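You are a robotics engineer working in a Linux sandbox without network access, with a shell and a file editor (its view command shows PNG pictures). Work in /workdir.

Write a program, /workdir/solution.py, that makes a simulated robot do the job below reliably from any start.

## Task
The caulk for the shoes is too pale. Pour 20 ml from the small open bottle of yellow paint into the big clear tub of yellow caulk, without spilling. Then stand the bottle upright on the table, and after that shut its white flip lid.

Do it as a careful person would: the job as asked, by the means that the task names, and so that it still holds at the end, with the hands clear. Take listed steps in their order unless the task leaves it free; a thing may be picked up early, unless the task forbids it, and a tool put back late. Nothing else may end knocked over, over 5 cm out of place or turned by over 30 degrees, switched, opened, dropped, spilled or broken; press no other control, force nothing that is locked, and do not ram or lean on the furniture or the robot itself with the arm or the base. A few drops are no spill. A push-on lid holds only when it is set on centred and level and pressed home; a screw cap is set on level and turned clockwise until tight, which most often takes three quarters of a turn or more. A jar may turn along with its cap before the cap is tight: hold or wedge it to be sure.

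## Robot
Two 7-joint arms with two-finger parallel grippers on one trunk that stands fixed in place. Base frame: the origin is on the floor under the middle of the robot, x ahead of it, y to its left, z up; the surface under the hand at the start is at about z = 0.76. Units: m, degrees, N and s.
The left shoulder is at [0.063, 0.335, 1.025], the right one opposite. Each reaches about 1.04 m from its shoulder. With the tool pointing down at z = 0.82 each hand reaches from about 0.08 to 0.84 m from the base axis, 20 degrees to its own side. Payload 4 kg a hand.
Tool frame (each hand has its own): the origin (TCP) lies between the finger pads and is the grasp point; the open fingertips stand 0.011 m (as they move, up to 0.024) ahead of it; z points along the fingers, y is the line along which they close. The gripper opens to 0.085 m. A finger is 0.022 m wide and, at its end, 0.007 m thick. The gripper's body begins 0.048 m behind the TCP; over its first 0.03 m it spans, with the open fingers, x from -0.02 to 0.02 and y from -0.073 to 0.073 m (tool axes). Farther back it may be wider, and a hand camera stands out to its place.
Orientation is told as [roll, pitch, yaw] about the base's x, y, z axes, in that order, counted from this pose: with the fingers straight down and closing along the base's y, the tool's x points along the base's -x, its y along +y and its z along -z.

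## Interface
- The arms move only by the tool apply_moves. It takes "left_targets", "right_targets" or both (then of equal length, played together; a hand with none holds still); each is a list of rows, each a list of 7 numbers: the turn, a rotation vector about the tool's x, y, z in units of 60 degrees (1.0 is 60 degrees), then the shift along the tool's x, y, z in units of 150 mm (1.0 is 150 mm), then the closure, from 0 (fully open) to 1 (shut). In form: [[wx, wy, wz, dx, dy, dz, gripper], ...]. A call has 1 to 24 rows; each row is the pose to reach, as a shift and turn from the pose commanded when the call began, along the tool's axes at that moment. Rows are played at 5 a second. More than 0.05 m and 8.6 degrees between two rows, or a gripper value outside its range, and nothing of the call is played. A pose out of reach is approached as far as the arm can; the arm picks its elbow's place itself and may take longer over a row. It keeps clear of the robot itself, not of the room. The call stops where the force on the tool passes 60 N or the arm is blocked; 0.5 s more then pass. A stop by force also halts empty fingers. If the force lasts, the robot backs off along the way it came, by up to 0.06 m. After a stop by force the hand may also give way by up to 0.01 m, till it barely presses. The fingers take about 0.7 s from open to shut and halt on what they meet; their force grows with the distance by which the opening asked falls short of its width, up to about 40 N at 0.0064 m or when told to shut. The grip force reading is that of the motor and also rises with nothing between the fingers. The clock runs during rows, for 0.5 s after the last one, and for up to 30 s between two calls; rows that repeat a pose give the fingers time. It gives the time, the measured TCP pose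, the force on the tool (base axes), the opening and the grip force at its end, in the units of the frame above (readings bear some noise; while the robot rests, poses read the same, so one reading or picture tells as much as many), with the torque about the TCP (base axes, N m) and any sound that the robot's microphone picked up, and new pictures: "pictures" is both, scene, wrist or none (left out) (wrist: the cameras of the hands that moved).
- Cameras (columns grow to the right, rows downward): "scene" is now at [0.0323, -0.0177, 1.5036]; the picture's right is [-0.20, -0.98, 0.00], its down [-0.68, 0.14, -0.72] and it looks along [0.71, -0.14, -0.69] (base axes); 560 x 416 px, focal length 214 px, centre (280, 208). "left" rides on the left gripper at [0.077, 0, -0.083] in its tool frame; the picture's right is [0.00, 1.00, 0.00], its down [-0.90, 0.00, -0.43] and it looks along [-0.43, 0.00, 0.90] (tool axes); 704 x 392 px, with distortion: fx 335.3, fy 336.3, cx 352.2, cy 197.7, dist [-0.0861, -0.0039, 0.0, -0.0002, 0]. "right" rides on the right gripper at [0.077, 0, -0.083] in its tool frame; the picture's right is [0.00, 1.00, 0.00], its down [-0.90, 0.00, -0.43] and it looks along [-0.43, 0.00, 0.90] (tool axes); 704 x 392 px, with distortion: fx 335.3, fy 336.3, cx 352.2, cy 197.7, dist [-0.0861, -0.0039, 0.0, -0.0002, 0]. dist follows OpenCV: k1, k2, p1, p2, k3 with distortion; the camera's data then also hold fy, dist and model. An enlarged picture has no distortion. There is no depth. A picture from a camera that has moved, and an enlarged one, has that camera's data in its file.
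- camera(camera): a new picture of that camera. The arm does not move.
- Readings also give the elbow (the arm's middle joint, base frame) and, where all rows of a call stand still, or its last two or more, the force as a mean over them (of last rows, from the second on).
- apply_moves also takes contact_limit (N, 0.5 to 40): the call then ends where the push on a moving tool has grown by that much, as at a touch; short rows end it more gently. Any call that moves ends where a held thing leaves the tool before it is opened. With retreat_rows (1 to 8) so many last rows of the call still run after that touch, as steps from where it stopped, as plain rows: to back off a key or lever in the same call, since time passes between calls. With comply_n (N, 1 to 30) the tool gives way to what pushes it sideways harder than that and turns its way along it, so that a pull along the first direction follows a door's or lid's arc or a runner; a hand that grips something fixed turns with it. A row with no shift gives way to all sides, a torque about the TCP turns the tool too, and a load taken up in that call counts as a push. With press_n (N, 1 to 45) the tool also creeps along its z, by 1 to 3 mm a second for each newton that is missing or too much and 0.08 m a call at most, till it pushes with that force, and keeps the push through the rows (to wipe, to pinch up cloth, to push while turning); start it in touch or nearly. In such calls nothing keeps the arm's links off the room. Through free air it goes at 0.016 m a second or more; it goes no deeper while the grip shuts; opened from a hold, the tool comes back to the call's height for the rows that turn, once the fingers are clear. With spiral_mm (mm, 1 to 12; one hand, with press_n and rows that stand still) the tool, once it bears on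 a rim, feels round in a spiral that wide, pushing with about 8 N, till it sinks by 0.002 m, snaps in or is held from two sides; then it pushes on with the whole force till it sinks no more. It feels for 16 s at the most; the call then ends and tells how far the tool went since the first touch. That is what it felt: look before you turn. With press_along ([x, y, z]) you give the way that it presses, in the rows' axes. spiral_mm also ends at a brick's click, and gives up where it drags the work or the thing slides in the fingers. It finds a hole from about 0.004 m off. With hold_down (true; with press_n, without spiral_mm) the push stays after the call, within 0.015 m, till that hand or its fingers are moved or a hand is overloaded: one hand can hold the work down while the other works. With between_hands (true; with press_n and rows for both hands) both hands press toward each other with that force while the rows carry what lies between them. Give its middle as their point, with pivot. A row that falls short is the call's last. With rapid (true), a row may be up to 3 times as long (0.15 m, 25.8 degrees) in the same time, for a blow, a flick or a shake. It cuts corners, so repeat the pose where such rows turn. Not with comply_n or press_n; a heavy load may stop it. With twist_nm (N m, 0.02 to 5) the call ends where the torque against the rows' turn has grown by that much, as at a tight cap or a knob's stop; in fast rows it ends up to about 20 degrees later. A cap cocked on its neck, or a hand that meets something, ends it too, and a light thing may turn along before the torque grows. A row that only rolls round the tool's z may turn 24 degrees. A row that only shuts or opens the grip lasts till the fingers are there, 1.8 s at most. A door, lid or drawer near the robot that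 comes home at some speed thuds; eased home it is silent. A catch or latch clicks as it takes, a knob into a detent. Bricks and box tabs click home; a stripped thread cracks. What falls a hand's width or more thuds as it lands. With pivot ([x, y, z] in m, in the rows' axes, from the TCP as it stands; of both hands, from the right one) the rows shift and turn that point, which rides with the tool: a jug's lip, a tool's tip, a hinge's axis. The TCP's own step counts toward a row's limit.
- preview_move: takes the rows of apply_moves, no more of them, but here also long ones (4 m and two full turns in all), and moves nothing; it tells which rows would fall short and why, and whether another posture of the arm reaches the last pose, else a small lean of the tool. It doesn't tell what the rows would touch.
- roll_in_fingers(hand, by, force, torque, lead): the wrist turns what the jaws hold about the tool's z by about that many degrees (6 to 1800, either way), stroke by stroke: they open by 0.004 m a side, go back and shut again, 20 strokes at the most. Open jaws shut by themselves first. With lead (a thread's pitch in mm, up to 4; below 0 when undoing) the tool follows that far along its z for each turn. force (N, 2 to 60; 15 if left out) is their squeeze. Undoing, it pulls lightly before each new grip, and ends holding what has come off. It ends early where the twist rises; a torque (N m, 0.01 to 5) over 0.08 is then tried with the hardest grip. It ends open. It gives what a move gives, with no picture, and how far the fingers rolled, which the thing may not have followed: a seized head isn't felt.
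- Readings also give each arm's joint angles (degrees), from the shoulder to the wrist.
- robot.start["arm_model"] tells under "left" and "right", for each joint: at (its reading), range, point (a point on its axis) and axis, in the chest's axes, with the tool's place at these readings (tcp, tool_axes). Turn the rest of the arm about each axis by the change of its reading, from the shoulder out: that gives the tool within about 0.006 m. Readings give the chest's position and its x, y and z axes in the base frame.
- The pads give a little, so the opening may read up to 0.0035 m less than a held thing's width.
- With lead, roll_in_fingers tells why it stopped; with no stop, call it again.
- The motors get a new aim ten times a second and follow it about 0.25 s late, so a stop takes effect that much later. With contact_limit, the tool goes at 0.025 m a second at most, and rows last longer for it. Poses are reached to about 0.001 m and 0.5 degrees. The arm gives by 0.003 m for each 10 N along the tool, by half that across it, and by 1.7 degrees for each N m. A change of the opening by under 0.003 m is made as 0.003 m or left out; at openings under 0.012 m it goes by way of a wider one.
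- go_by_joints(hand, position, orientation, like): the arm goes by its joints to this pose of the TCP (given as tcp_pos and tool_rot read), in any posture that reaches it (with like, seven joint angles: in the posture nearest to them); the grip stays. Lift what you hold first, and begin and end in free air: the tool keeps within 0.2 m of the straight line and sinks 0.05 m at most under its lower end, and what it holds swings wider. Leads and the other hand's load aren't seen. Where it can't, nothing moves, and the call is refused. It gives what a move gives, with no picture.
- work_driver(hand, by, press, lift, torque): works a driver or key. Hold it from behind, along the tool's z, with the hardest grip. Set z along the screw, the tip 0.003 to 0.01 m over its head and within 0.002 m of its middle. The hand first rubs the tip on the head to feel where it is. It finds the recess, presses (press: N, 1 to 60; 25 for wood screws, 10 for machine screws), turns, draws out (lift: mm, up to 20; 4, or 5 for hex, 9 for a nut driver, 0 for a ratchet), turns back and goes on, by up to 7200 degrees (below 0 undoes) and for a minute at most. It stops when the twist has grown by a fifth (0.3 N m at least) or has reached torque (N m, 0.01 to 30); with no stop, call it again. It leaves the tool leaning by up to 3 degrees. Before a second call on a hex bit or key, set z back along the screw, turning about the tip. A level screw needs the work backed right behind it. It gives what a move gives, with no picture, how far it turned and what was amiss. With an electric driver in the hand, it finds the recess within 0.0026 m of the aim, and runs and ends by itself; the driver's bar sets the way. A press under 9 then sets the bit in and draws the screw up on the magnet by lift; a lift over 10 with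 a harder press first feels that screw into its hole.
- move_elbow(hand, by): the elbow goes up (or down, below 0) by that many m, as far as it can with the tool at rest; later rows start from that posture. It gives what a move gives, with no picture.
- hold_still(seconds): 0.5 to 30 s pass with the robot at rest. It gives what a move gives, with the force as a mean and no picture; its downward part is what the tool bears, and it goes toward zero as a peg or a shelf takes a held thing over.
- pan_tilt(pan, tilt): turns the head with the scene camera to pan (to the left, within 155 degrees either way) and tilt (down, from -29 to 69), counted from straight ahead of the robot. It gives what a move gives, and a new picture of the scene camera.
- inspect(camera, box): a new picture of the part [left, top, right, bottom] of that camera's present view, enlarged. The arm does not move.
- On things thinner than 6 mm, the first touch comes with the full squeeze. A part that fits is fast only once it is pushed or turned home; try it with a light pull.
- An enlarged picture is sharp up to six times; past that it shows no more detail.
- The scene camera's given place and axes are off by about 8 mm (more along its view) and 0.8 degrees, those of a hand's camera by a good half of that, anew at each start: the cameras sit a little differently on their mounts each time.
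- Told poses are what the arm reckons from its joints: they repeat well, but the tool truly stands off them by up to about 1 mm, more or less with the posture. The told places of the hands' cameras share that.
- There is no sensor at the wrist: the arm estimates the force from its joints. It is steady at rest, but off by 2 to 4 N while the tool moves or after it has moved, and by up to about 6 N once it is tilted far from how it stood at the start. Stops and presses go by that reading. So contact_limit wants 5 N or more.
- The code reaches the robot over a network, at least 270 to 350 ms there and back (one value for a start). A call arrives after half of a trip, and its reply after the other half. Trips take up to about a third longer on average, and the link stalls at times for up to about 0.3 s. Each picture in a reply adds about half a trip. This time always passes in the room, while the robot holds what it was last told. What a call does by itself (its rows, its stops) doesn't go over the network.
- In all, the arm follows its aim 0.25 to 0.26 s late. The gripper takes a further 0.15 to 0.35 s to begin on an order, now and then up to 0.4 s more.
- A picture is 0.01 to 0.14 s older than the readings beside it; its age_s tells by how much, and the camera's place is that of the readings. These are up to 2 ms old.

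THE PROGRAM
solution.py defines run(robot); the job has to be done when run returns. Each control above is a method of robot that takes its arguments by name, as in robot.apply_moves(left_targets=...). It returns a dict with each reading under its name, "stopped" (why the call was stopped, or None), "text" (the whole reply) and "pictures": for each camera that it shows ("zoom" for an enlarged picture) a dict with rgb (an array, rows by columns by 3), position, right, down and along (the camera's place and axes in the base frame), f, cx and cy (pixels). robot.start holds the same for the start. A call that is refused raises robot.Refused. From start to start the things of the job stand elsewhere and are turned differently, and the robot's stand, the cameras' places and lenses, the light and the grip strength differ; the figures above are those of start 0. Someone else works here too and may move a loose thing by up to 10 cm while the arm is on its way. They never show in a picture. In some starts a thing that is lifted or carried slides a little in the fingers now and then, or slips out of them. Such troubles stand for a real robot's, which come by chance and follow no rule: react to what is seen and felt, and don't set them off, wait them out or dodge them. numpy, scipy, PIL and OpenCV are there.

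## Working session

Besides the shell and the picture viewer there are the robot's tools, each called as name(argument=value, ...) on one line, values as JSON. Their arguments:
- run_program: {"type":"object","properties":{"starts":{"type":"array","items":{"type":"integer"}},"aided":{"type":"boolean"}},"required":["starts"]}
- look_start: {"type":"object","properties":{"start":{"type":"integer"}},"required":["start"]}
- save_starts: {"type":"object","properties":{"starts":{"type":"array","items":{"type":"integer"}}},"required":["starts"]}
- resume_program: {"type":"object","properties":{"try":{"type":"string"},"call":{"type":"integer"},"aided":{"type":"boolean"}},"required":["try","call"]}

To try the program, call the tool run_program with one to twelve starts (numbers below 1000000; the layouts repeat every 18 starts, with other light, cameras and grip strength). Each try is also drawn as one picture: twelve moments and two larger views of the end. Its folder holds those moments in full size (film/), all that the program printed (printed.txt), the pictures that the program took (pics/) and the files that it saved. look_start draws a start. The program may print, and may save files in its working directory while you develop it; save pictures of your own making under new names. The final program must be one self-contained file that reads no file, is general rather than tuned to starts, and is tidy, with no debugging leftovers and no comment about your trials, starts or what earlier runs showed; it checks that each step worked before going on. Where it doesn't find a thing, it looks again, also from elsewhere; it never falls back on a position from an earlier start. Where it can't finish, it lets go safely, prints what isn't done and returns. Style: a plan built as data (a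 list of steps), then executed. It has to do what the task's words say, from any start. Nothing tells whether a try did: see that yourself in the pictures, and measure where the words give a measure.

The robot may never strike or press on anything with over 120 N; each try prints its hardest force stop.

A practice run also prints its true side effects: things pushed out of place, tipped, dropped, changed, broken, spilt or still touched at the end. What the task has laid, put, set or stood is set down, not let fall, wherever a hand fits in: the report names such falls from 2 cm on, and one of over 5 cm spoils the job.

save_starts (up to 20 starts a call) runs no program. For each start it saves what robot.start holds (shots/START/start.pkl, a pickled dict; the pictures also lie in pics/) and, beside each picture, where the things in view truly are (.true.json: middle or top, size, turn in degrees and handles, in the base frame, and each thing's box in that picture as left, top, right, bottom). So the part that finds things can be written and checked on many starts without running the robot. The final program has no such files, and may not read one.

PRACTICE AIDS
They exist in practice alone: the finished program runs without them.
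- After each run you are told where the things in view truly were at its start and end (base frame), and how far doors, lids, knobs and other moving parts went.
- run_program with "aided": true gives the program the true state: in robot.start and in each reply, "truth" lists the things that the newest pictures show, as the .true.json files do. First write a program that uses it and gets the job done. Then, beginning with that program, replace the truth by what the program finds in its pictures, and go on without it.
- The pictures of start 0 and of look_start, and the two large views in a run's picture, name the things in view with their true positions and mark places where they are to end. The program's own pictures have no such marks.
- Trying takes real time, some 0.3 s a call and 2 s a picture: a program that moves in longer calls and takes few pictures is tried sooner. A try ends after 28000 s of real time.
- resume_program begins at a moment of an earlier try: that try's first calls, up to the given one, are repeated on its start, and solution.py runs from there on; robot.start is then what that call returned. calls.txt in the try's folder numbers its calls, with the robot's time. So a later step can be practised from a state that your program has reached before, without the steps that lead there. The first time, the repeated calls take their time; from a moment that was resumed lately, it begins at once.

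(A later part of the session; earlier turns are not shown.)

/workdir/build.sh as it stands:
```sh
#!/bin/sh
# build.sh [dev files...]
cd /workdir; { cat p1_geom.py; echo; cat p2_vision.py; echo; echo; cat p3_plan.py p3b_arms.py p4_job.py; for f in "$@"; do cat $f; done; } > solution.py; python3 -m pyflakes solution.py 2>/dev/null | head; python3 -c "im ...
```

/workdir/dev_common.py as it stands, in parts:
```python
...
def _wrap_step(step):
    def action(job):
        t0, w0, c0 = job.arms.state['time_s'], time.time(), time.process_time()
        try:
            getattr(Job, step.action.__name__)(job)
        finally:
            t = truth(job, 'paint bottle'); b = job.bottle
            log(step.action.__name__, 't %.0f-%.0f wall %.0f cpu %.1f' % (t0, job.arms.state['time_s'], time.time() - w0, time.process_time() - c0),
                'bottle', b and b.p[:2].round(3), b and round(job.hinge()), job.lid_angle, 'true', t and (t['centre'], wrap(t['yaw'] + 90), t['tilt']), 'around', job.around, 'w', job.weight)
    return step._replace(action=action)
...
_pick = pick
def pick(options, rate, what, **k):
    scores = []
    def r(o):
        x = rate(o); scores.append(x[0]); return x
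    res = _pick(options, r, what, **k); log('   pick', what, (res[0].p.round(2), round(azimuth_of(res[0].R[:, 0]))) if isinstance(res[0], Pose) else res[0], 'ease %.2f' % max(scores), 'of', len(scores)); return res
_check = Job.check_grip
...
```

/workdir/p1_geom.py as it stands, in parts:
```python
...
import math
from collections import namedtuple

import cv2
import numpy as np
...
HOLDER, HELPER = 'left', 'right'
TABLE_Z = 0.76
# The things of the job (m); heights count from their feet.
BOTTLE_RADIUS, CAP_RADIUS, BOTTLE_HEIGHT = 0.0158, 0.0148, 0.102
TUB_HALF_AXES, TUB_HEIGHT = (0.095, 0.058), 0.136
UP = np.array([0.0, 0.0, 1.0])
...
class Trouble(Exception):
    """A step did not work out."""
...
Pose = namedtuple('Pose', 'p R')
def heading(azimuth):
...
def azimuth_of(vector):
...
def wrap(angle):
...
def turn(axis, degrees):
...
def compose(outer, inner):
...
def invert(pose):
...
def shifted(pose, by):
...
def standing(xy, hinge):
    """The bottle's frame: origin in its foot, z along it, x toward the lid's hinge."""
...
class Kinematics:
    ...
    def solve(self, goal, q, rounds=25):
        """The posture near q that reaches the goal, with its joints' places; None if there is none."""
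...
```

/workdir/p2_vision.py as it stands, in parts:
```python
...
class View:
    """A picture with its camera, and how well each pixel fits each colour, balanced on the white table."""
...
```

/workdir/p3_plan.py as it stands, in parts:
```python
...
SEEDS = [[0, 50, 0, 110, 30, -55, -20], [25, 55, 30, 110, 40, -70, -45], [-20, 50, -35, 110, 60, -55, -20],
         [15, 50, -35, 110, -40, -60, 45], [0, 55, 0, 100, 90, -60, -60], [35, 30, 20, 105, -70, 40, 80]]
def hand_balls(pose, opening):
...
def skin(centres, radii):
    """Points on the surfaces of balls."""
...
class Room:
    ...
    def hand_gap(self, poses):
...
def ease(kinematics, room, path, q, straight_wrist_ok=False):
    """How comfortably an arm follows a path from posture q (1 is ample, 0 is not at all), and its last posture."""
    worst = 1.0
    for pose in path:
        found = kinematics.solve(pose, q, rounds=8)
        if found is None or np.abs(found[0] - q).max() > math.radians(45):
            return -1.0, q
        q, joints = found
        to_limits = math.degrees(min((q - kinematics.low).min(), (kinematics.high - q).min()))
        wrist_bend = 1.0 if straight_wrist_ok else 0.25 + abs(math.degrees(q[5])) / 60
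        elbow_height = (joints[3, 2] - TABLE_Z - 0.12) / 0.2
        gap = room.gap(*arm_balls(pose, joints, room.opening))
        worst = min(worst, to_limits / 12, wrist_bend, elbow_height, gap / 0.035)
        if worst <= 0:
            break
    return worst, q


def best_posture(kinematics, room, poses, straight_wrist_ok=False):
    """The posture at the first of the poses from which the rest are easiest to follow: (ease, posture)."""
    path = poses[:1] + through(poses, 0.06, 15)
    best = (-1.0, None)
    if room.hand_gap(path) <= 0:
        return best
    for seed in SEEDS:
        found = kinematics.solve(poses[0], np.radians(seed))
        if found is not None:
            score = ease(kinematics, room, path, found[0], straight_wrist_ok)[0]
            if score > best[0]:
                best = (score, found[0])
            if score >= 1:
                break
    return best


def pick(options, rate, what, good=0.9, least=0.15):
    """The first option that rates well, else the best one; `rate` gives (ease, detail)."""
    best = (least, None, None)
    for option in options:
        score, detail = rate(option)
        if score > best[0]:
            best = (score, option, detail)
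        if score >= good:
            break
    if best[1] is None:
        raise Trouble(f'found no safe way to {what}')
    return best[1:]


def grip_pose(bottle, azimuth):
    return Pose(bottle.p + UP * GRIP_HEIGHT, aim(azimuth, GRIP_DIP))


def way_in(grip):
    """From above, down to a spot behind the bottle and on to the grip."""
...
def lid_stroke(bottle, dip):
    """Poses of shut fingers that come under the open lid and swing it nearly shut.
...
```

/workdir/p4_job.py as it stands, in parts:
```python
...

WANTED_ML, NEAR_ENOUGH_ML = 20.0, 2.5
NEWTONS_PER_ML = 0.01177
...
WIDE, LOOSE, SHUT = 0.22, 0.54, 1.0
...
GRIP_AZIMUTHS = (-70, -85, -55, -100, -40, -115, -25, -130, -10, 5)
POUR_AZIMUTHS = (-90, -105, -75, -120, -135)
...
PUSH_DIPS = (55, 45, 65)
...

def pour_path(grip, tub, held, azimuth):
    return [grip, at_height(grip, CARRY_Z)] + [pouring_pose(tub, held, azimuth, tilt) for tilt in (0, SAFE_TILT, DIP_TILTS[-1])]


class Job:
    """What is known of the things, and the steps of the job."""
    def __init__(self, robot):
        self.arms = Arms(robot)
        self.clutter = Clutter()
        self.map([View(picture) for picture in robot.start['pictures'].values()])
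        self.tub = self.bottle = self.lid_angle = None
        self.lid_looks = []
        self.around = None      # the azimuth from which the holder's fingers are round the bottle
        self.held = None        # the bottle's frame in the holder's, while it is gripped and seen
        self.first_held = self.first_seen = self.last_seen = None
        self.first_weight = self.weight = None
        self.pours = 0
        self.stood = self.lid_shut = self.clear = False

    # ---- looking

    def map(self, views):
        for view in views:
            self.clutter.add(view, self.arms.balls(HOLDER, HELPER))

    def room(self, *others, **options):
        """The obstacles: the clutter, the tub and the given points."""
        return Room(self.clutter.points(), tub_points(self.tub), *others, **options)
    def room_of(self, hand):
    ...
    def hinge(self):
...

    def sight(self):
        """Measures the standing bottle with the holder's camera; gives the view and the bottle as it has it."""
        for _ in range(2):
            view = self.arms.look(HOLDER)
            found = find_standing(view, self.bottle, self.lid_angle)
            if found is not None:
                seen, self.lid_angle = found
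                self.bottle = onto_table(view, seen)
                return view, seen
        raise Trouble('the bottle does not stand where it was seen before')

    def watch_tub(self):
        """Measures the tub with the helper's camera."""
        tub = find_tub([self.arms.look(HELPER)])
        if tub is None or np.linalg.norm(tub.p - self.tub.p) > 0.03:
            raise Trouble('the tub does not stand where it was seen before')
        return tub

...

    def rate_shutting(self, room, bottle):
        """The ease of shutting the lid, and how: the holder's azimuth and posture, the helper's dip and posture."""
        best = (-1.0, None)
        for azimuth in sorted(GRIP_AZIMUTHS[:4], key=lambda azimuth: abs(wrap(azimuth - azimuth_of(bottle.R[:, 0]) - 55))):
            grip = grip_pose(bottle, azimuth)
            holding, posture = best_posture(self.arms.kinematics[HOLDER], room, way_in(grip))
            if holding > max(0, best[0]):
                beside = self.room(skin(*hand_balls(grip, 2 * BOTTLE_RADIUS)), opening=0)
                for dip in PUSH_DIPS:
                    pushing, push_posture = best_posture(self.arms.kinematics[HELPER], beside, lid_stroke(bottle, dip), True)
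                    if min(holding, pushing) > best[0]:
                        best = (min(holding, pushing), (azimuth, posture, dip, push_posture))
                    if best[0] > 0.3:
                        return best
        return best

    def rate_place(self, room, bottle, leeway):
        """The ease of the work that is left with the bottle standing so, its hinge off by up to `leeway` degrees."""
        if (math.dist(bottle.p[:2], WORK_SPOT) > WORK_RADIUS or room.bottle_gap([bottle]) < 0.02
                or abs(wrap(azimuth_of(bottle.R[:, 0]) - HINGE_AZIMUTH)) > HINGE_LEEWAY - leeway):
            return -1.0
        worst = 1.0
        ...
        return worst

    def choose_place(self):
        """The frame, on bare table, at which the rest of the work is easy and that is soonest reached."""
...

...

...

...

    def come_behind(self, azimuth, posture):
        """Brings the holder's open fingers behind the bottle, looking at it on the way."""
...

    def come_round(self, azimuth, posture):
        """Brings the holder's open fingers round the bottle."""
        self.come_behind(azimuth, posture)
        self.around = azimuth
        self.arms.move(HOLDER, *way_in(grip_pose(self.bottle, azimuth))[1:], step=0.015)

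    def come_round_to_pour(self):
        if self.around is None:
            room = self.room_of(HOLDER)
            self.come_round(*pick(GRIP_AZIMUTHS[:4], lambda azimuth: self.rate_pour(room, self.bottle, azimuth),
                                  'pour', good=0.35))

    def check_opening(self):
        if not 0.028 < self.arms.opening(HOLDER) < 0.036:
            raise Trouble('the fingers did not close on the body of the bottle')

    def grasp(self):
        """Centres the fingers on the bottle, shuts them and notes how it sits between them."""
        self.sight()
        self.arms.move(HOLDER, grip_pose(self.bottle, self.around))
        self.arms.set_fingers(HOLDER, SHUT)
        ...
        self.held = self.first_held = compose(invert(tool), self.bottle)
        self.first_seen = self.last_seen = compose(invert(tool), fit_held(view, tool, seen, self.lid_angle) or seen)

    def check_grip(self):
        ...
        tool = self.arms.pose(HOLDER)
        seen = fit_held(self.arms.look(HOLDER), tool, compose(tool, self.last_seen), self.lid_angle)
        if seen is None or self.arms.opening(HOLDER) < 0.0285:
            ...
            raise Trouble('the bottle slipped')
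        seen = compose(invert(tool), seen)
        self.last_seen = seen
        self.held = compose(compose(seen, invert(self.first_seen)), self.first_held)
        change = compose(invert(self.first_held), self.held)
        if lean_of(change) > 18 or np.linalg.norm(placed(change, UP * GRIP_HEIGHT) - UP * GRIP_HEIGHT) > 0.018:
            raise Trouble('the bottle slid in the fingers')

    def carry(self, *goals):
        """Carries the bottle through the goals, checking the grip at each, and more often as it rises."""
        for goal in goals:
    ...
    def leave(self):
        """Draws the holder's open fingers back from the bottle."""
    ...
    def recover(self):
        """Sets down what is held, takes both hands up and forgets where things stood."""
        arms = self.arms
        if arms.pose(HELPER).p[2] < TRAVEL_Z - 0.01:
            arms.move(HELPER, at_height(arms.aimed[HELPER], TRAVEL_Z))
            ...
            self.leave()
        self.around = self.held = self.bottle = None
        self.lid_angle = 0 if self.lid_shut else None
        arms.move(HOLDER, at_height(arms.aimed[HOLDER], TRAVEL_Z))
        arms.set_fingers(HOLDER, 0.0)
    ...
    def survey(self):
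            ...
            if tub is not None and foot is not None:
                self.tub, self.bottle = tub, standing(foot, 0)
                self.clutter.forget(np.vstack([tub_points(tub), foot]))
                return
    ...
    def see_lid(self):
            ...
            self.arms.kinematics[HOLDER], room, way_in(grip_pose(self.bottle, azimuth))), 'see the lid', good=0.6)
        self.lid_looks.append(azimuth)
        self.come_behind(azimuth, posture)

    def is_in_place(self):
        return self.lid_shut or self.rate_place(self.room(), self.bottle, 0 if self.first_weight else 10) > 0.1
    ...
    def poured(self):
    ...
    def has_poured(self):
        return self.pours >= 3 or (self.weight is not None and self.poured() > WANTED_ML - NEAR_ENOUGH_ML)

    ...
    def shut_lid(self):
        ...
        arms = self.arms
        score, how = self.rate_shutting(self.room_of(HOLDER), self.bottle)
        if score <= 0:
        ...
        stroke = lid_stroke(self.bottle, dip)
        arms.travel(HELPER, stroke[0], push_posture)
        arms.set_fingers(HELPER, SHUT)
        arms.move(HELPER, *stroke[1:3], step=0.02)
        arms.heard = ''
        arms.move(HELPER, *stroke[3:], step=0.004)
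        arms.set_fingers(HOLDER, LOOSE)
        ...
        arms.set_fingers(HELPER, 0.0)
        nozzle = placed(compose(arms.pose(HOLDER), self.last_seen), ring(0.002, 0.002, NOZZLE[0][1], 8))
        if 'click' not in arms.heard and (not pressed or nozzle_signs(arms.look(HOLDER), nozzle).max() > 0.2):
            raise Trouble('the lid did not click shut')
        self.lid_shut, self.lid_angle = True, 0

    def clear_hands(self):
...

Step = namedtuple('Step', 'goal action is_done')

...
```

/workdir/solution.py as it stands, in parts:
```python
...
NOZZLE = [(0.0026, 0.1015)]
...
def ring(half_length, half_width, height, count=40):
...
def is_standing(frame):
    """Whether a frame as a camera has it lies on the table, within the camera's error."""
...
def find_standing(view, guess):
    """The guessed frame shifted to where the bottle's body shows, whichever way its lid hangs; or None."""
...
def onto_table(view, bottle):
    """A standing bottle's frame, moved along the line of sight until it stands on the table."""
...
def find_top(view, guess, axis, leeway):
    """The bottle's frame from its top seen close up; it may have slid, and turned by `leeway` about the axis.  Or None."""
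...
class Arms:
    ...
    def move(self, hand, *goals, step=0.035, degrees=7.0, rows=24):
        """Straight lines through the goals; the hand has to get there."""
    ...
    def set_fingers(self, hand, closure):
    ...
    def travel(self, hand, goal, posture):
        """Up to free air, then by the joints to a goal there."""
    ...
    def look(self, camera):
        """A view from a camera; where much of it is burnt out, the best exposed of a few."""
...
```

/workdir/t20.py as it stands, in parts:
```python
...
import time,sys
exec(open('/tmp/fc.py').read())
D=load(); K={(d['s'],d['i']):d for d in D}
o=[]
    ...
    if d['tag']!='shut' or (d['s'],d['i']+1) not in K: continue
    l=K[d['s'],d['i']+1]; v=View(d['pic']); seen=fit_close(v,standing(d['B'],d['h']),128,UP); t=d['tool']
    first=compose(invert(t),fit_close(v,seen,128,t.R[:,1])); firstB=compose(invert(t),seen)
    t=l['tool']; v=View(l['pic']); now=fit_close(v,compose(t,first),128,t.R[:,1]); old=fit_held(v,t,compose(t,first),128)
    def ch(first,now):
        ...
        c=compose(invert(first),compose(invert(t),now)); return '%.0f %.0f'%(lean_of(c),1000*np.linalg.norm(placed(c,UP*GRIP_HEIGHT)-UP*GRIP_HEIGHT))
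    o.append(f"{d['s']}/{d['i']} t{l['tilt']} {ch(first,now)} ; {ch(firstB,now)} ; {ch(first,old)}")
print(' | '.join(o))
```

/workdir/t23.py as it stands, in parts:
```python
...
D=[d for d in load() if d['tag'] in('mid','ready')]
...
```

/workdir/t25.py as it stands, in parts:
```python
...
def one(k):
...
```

View /tmp/m.png

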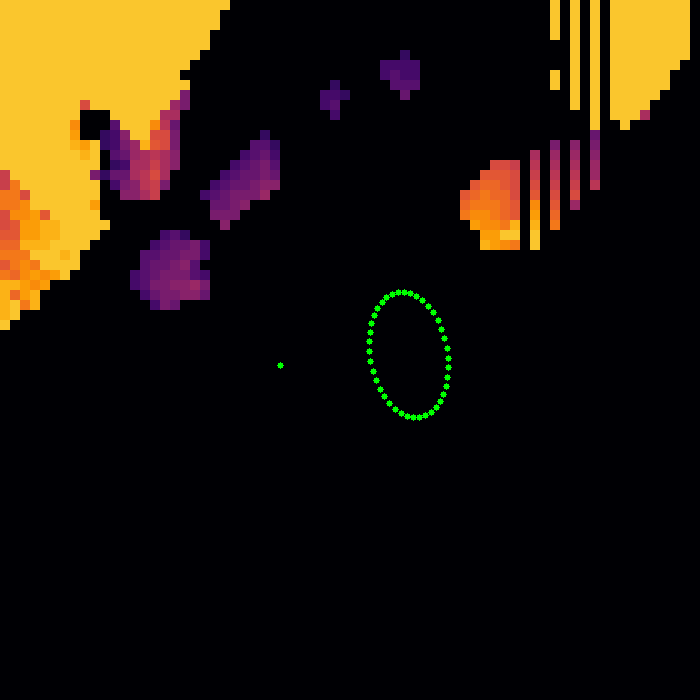

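```bash
cd /workdir && cp p4_job.py /tmp/p4_old.py && python3 - <<'EOF'
s=open('p4_job.py').read()
def rep(a,b,n=1):
    global s
    assert s.count(a)>=1,a
    s=s.replace(a,b)
def between(a,b,new):
    global s
    i=s.index(a); j=s.index(b,i); s=s[:i]+new+s[j:]
rep("WANTED_ML, NEAR_ENOUGH_ML = 20.0, 2.5","WANTED_ML, NEAR_ENOUGH_ML, MOST_POURS = 20.0, 2.0, 4")
between("        self.tub = self.bottle = self.lid_angle = None","    # ---- looking",'''        self.tub = self.bottle = None
        self.around = None      # the azimuth from which the holder's fingers are round the bottle
        self.held = None        # the bottle's frame in the holder's, while it is gripped and seen
        self.first_held = self.first_seen = self.last_seen = None
        self.first_weight = self.weight = None
        self.pours, self.lid_looks = 0, []
        self.found = self.hinge_seen = self.stood = self.lid_pushed = self.lid_shut = self.clear = False

''')
between("    def sight(self):","    def watch_tub",'''    def sight(self, leeway=30):
        """Measures the standing bottle with the holder's camera; gives the view and the bottle as it has it.

        From close up that includes the hinge's side, sought within `leeway` degrees of the last one.
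        """
        for _ in range(2):
            view = self.arms.look(HOLDER)
            seen = None if self.around is None else find_top(view, self.bottle, UP, leeway)
            if is_standing(seen):
                self.hinge_seen |= leeway == 180
            else:
                seen = find_standing(view, self.bottle)
            if seen is not None:
                self.bottle = onto_table(view, seen)
                return view, seen
        raise Trouble('the bottle does not stand where it was seen before')

''')
between("    def rate_shutting(","    def rate_place(",'''    def rate_stroke(self, bottle, grip, dip):
        """The ease of swinging the lid with the helper at this dip beside the holder's grip, and the posture for it."""
        room = self.room(skin(*hand_balls(grip, 2 * BOTTLE_RADIUS)), opening=0)
        return best_posture(self.arms.kinematics[HELPER], room, lid_stroke(bottle, dip), True)

    def rate_shutting(self, room, bottle, grip_azimuth):
        """The ease of shutting the lid with the holder at this azimuth, and the posture to come in with."""
        grip = grip_pose(bottle, grip_azimuth)
        holding, posture = best_posture(self.arms.kinematics[HOLDER], room, way_in(grip))
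        if holding <= 0:
            return -1.0, None
        return min(holding, best_of(PUSH_DIPS, lambda dip: self.rate_stroke(bottle, grip, dip), 0.3)[0]), posture

''')
between("        worst = 1.0\n        for off in","    def choose_place",'''        worst = 1.0
        for turned in (Pose(bottle.p, turn(UP, off) @ bottle.R) for off in {-leeway, leeway}):
            if worst > 0.1:
                worst = min(worst, best_of(steadying_azimuths(turned), partial(self.rate_shutting, room, turned), 0.3)[0])
        if worst > 0.1 and not self.has_poured():
            worst = min(worst, best_of(GRIP_AZIMUTHS[:2], partial(self.rate_pour, room, bottle), 0.3)[0])
        return worst

''')
between("        best = (-1.0, None)\n        for azimuth in POUR_AZIMUTHS if","    def rate_stroke",'''        if room.hand_gap(way_in(grip)) <= 0:
            return -1.0, None
        score, _, posture = best_of(POUR_AZIMUTHS, lambda azimuth: best_posture(
            self.arms.kinematics[HOLDER], room, way_in(grip)[:2] + pour_path(grip, self.tub, held, azimuth)), 0.4)
        return score, posture

''')
between("    def come_behind(","    def check_opening",'''    def come_round(self, azimuth, posture):
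        """Brings the holder's open fingers round the bottle, looking at it on the way and from there."""
        self.leave()
        self.arms.travel(HOLDER, way_in(grip_pose(self.bottle, azimuth))[0], posture)
        self.arms.set_fingers(HOLDER, WIDE)
        for above in (0.055, 0):
            self.arms.move(HOLDER, shifted(way_in(grip_pose(self.bottle, azimuth))[1], UP * above))
            self.sight()
        self.around = azimuth
        self.arms.move(HOLDER, *way_in(grip_pose(self.bottle, azimuth))[1:], step=0.015)
        self.sight(30 if self.lid_pushed else 180)

    def come_round_to_pour(self):
        if self.around is None:
            self.come_round(*pick(GRIP_AZIMUTHS[:4], partial(self.rate_pour, self.room_of(HOLDER), self.bottle), 'pour', 0.35))

''')
rep('''notes how it sits between them."""
        self.sight()
''','''notes how it sits between them."""
''')
rep("fit_held(view, tool, seen, self.lid_angle) or seen)","find_top(view, seen, tool.R[:, 1], 24) or seen)")
rep("seen = fit_held(self.arms.look(HOLDER), tool, compose(tool, self.last_seen), self.lid_angle)","seen = find_top(self.arms.look(HOLDER), compose(tool, self.last_seen), tool.R[:, 1], 24)")
rep('''        seen = compose(invert(tool), seen)
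        self.last_seen = seen
        self.held = compose(compose(seen, invert(self.first_seen)), self.first_held)
''','''        self.last_seen = compose(invert(tool), seen)
        self.held = compose(compose(self.last_seen, invert(self.first_seen)), self.first_held)
''')
rep('''            raise Trouble('the bottle slid in the fingers')
''','''            raise Trouble('the bottle slid in the fingers')
        if compose(tool, self.held).p[2] < TABLE_Z + 0.004:
            raise Trouble('the bottle slid down to the table')
''')
rep('''takes both hands up and forgets where things stood."""
        arms = self.arms
''','''takes both hands up and has the things sought anew."""
        arms, self.found = self.arms, False
''')
rep('''        self.around = self.held = self.bottle = None
        self.lid_angle = 0 if self.lid_shut else None
''','''        self.around = self.held = None
''')
rep('''                self.tub, self.bottle = tub, standing(foot, 0)
''','''                self.tub, self.bottle, self.found = tub, standing(foot, self.hinge() if self.hinge_seen else 0), True
''')
rep('''        self.lid_looks.append(azimuth)
        self.come_behind(azimuth, posture)
''','''        self.lid_looks.append(azimuth)
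        self.come_round(azimuth, posture)
        self.leave()
''')
rep("return self.pours >= 3 or","return self.pours >= MOST_POURS or")
between("        score, how = self.rate_shutting(self.room_of","        arms.travel(HELPER, stroke[0]",'''        self.come_round(*pick(steadying_azimuths(self.bottle), partial(self.rate_shutting, self.room_of(HOLDER), self.bottle),
                              'steady the bottle', 0.3, 0))
        self.grasp()
        dip, posture = pick(PUSH_DIPS, partial(self.rate_stroke, self.bottle, arms.aimed[HOLDER]), 'swing the lid', 0.3, 0)
        stroke = lid_stroke(self.bottle, dip)
''')
rep("arms.travel(HELPER, stroke[0], push_posture)","arms.travel(HELPER, stroke[0], posture)")
rep("        arms.heard = ''\n","        arms.heard, self.lid_pushed = '', True\n")
rep("ring(0.002, 0.002, NOZZLE[0][1], 8))","PAINT_SPOT + ring(0.002, 0.002, 0, 8))")
rep("        self.lid_shut, self.lid_angle = True, 0\n","        self.lid_shut = True\n")
rep('''def pour_path(''','''def steadying_azimuths(bottle):
    """The holder's azimuths for shutting the lid, first those that leave the hinge's side to the helper."""
    return sorted(GRIP_AZIMUTHS[:4], key=lambda azimuth: abs(wrap(azimuth - azimuth_of(bottle.R[:, 0]) - 55)))


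def pour_path(''')
s=s[:s.index("Step = namedtuple")]+'''Step = namedtuple('Step', 'goal action is_done asked', defaults=[False])

# The first step that is not done is taken next, so a step comes round again when its result is lost.
PLAN = [
    Step('find the tub and the bottle', Job.survey, lambda job: job.found),
    Step('see on which side the lid hangs', Job.see_lid, lambda job: job.hinge_seen),
    Step('bring the bottle to a clear spot', Job.bring, Job.is_in_place),
    Step('weigh the bottle', Job.weigh, lambda job: job.weight is not None),
    Step('pour 20 ml into the tub', Job.pour, Job.has_poured, asked=True),
    Step('stand the bottle upright on the table', Job.stand, lambda job: job.stood, asked=True),
    Step('shut the lid', Job.shut_lid, lambda job: job.lid_shut, asked=True),
    Step('clear the hands', Job.clear_hands, lambda job: job.clear),
]
MOST_STEPS, MOST_TROUBLES = 80, 16


def report(job):
    if job.pours:
        print('The amount poured is not known.' if job.weight is None else f'Poured {job.poured():.1f} ml, by weight.')
    undone = [step.goal for step in PLAN if step.asked and not step.is_done(job)]
    if job.has_poured() and (job.weight is None or abs(job.poured() - WANTED_ML) > 2 * NEAR_ENOUGH_ML):
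        undone.insert(0, 'get the amount right')
    print(f'Not done: {"; ".join(undone)}.' if undone else 'The bottle stands upright with its lid shut.')


def run(robot):
    job, troubles = Job(robot), 0
    for _ in range(MOST_STEPS):
        step = next((step for step in PLAN if not step.is_done(job)), None)
        if step is None or troubles == MOST_TROUBLES:
            break
        try:
            step.action(job)
        except Trouble as trouble:
            troubles += 1
            print(f'Could not {step.goal} yet: {trouble}.')
            with contextlib.suppress(Trouble):
                job.recover()
    else:
        with contextlib.suppress(Trouble):
            job.recover()
    report(job)
'''
open('p4_job.py','w').write(s)

s=open('p3_plan.py').read()
between("def pick(options","def grip_pose",'''def best_of(options, rate, good):
    """The first option whose ease is good, else the best one, as (ease, option, detail); `rate` gives (ease, detail)."""
    best = (-1.0, None, None)
    for option in options:
        score, detail = rate(option)
        if score > best[0]:
            best = (score, option, detail)
        if score >= good:
            break
    return best


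def pick(options, rate, what, good=0.9, least=0.15):
    """Like best_of, without the ease, which has to be above `least`."""
    score, option, detail = best_of(options, rate, good)
    if score <= least:
        raise Trouble(f'found no safe way to {what}')
    return option, detail


''')
between("    best = (-1.0, None)\n    if room.hand_gap(path)","def best_of",'''
    def rate(seed):
        found = kinematics.solve(poses[0], np.radians(seed))
        return (-1.0, None) if found is None else (ease(kinematics, room, path, found[0], straight_wrist_ok)[0], found[0])

    score, _, posture = best_of(SEEDS if room.hand_gap(path) > 0 else [], rate, 1.0)
    return score, posture


''')
open('p3_plan.py','w').write(s)
s=open('p1_geom.py').read()
s=s.replace("from collections import namedtuple\n","from collections import namedtuple\nfrom functools import partial\n").replace("BOTTLE_RADIUS, CAP_RADIUS, BOTTLE_HEIGHT = 0.0158, 0.0148, 0.102","BOTTLE_RADIUS, BOTTLE_HEIGHT = 0.0158, 0.102")
open('p1_geom.py','w').write(s)
s=open('dev_common.py').read()
s=s.replace("job.lid_angle,","job.hinge_seen,").replace("def pick(options, rate, what, **k):","def pick(options, rate, what, *a, **k):").replace("_pick(options, r, what, **k)","_pick(options, r, what, *a, **k)")
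open('dev_common.py','w').write(s)
EOF
./build.sh; grep -n "CAP_RADIUS\|lid_angle\|fit_held\|come_behind" solution.py; cat /tmp/t26.out; awk 'length>125' solution.py | wc -l
```

```text
7
```

```bash
cd /workdir && sleep 120; cat /tmp/t26.out; sed -i "s/^exec(open('\/tmp\/fc.py').read())//; s/fit_close(v,standing(d\['B'\],d\['h'\]),128,UP)/find_top(v,standing(d['B'],d['h']),UP,30)/; s/fit_close(v,seen,128,t.R\[:,1\])/find_top(v,seen,t.R[:,1],24)/; s/now=fit_close(v,compose(t,first),128,t.R\[:,1\]); old=fit_held(v,t,compose(t,first),128)/now=find_top(v,compose(t,first),t.R[:,1],24)/; s/ ; {ch(firstB,now)} ; {ch(first,old)}//" t20.py; OMP_NUM_THREADS=1 python3 t20.py
cat > t23b.py <<'EOF'
from t23 import *
def one(k):
    d=D[k]; rng=np.random.default_rng(k+1000); v=View(d['pic']); o=[]
    for neg in (0,1):
        off=rng.uniform(-0.012,0.012,2) if not neg else heading(rng.uniform(0,360))[:2]*rng.uniform(0.03,0.1)
        f=find_standing(v,standing(d['B'][:2]+off,rng.uniform(0,360)))
        o.append(np.nan if f is None else 1000*math.dist(onto_table(v,f).p[:2],d['B'][:2]))
    return o
if __name__=='__main__':
    R=np.array(Pool(2).map(one,range(len(D)))); print('pos none',np.isnan(R[:,0]).sum(),'max err',np.nanmax(R[:,0]).round(),'neg accepted',np.sort(R[~np.isnan(R[:,1]),1]).round()[-5:])
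EOF
OMP_NUM_THREADS=1 python3 t23b.py
```

```text
28/3 t0 1 1 | 28/9 t0 0 1 | 28/15 t0 0 1 | 28/21 t0 1 1 | 28/27 t0 1 1 | 29/3 t5 6 9 | 29/9 t1 1 16 | 29/15 t0 1 1 | 29/21 t0 0 1 | 29/27 t1 0 14 | 48/3 t0 0 1 | 48/9 t0 0 1 | 48/15 t0 0 0 | 48/21 t0 0 1 | 48/27 t0 0 0 | 53/3 t0 1 1 | 53/9 t0 0 1 | 53/15 t0 0 1 | 53/21 t0 0 1 | 53/27 t0 0 1 | 54/3 t0 0 0 | 54/9 t0 0 1 | 54/15 t0 0 0 | 54/21 t0 0 1 | 54/27 t0 0 1 | 56/3 t0 0 1 | 56/9 t0 0 0 | 56/15 t0 0 0 | 63/3 t0 0 1 | 63/9 t0 1 2 | 63/15 t0 0 2 | 63/21 t1 0 0 | 63/27 t0 0 0 | 64/3 t0 0 1 | 64/9 t0 2 3 | 64/15 t0 1 1 | 64/21 t0 1 2 | 66/3 t0 0 1 | 66/9 t0 1 1 | 66/15 t0 0 1 | 66/21 t0 0 1 | 66/27 t0 0 1 | 67/3 t0 1 1 | 67/9 t0 1 2 | 67/15 t0 0 2 | 67/21 t0 0 1 | 68/3 t0 0 0 | 68/9 t0 1 1 | 68/15 t0 0 0 | 68/21 t0 1 0 | 68/27 t0 0 1 | 69/3 t0 2 1 | 69/9 t0 0 1 | 69/15 t0 0 0
pos none 0 max err 11.0 neg accepted [ 6.  6.  8. 11. 11.]
```

```bash
cd /workdir && cat /tmp/t26.out; ./build.sh dev_common.py
```

```text
[]
186
[[ -4.    -8.   -16.    -4.     0.8    0.1    0.9 ]
 [ -4.    -6.   -12.    -2.     1.07   0.27   0.9 ]
 [  0.    -2.     0.     0.     1.52   0.49   1.3 ]
 [  5.     2.     7.75   2.     2.13   0.77   1.98]
 [  7.     3.     9.     4.     2.39   1.15   2.3 ]]
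68 21 -8 -2.0 2.0 0 1 1.1 0.1 0.9
64 15 -22 0.0 0.0 5 2 1.1 0.11 0.9
67 17 20 -2.0 1.0 -3 0 0.8 0.14 1.8
68 20 -6 -3.0 2.0 -1 -2 0.93 0.18 1.0
68 23 -8 -2.0 2.0 0 0 1.01 0.18 1.8
28 15 -22 1.0 -0.0 3 0 1.38 0.19 0.9
67 15 20 -4.0 1.0 -10 2 0.92 0.22 1.7
63 9 7 -2.0 -1.0 2 2 1.29 0.23 0.9
48 15 -68 2.0 -2.0 -8 4 1.65 0.46 1.4
66 14 -69 1.0 1.0 8 4 1.83 0.41 1.7
23 at 0 -4.0 -4.0 1 -4 2.03 0.54 0.9
31 at 0 0.0 -2.0 3 -4 1.84 0.39 1.0
```

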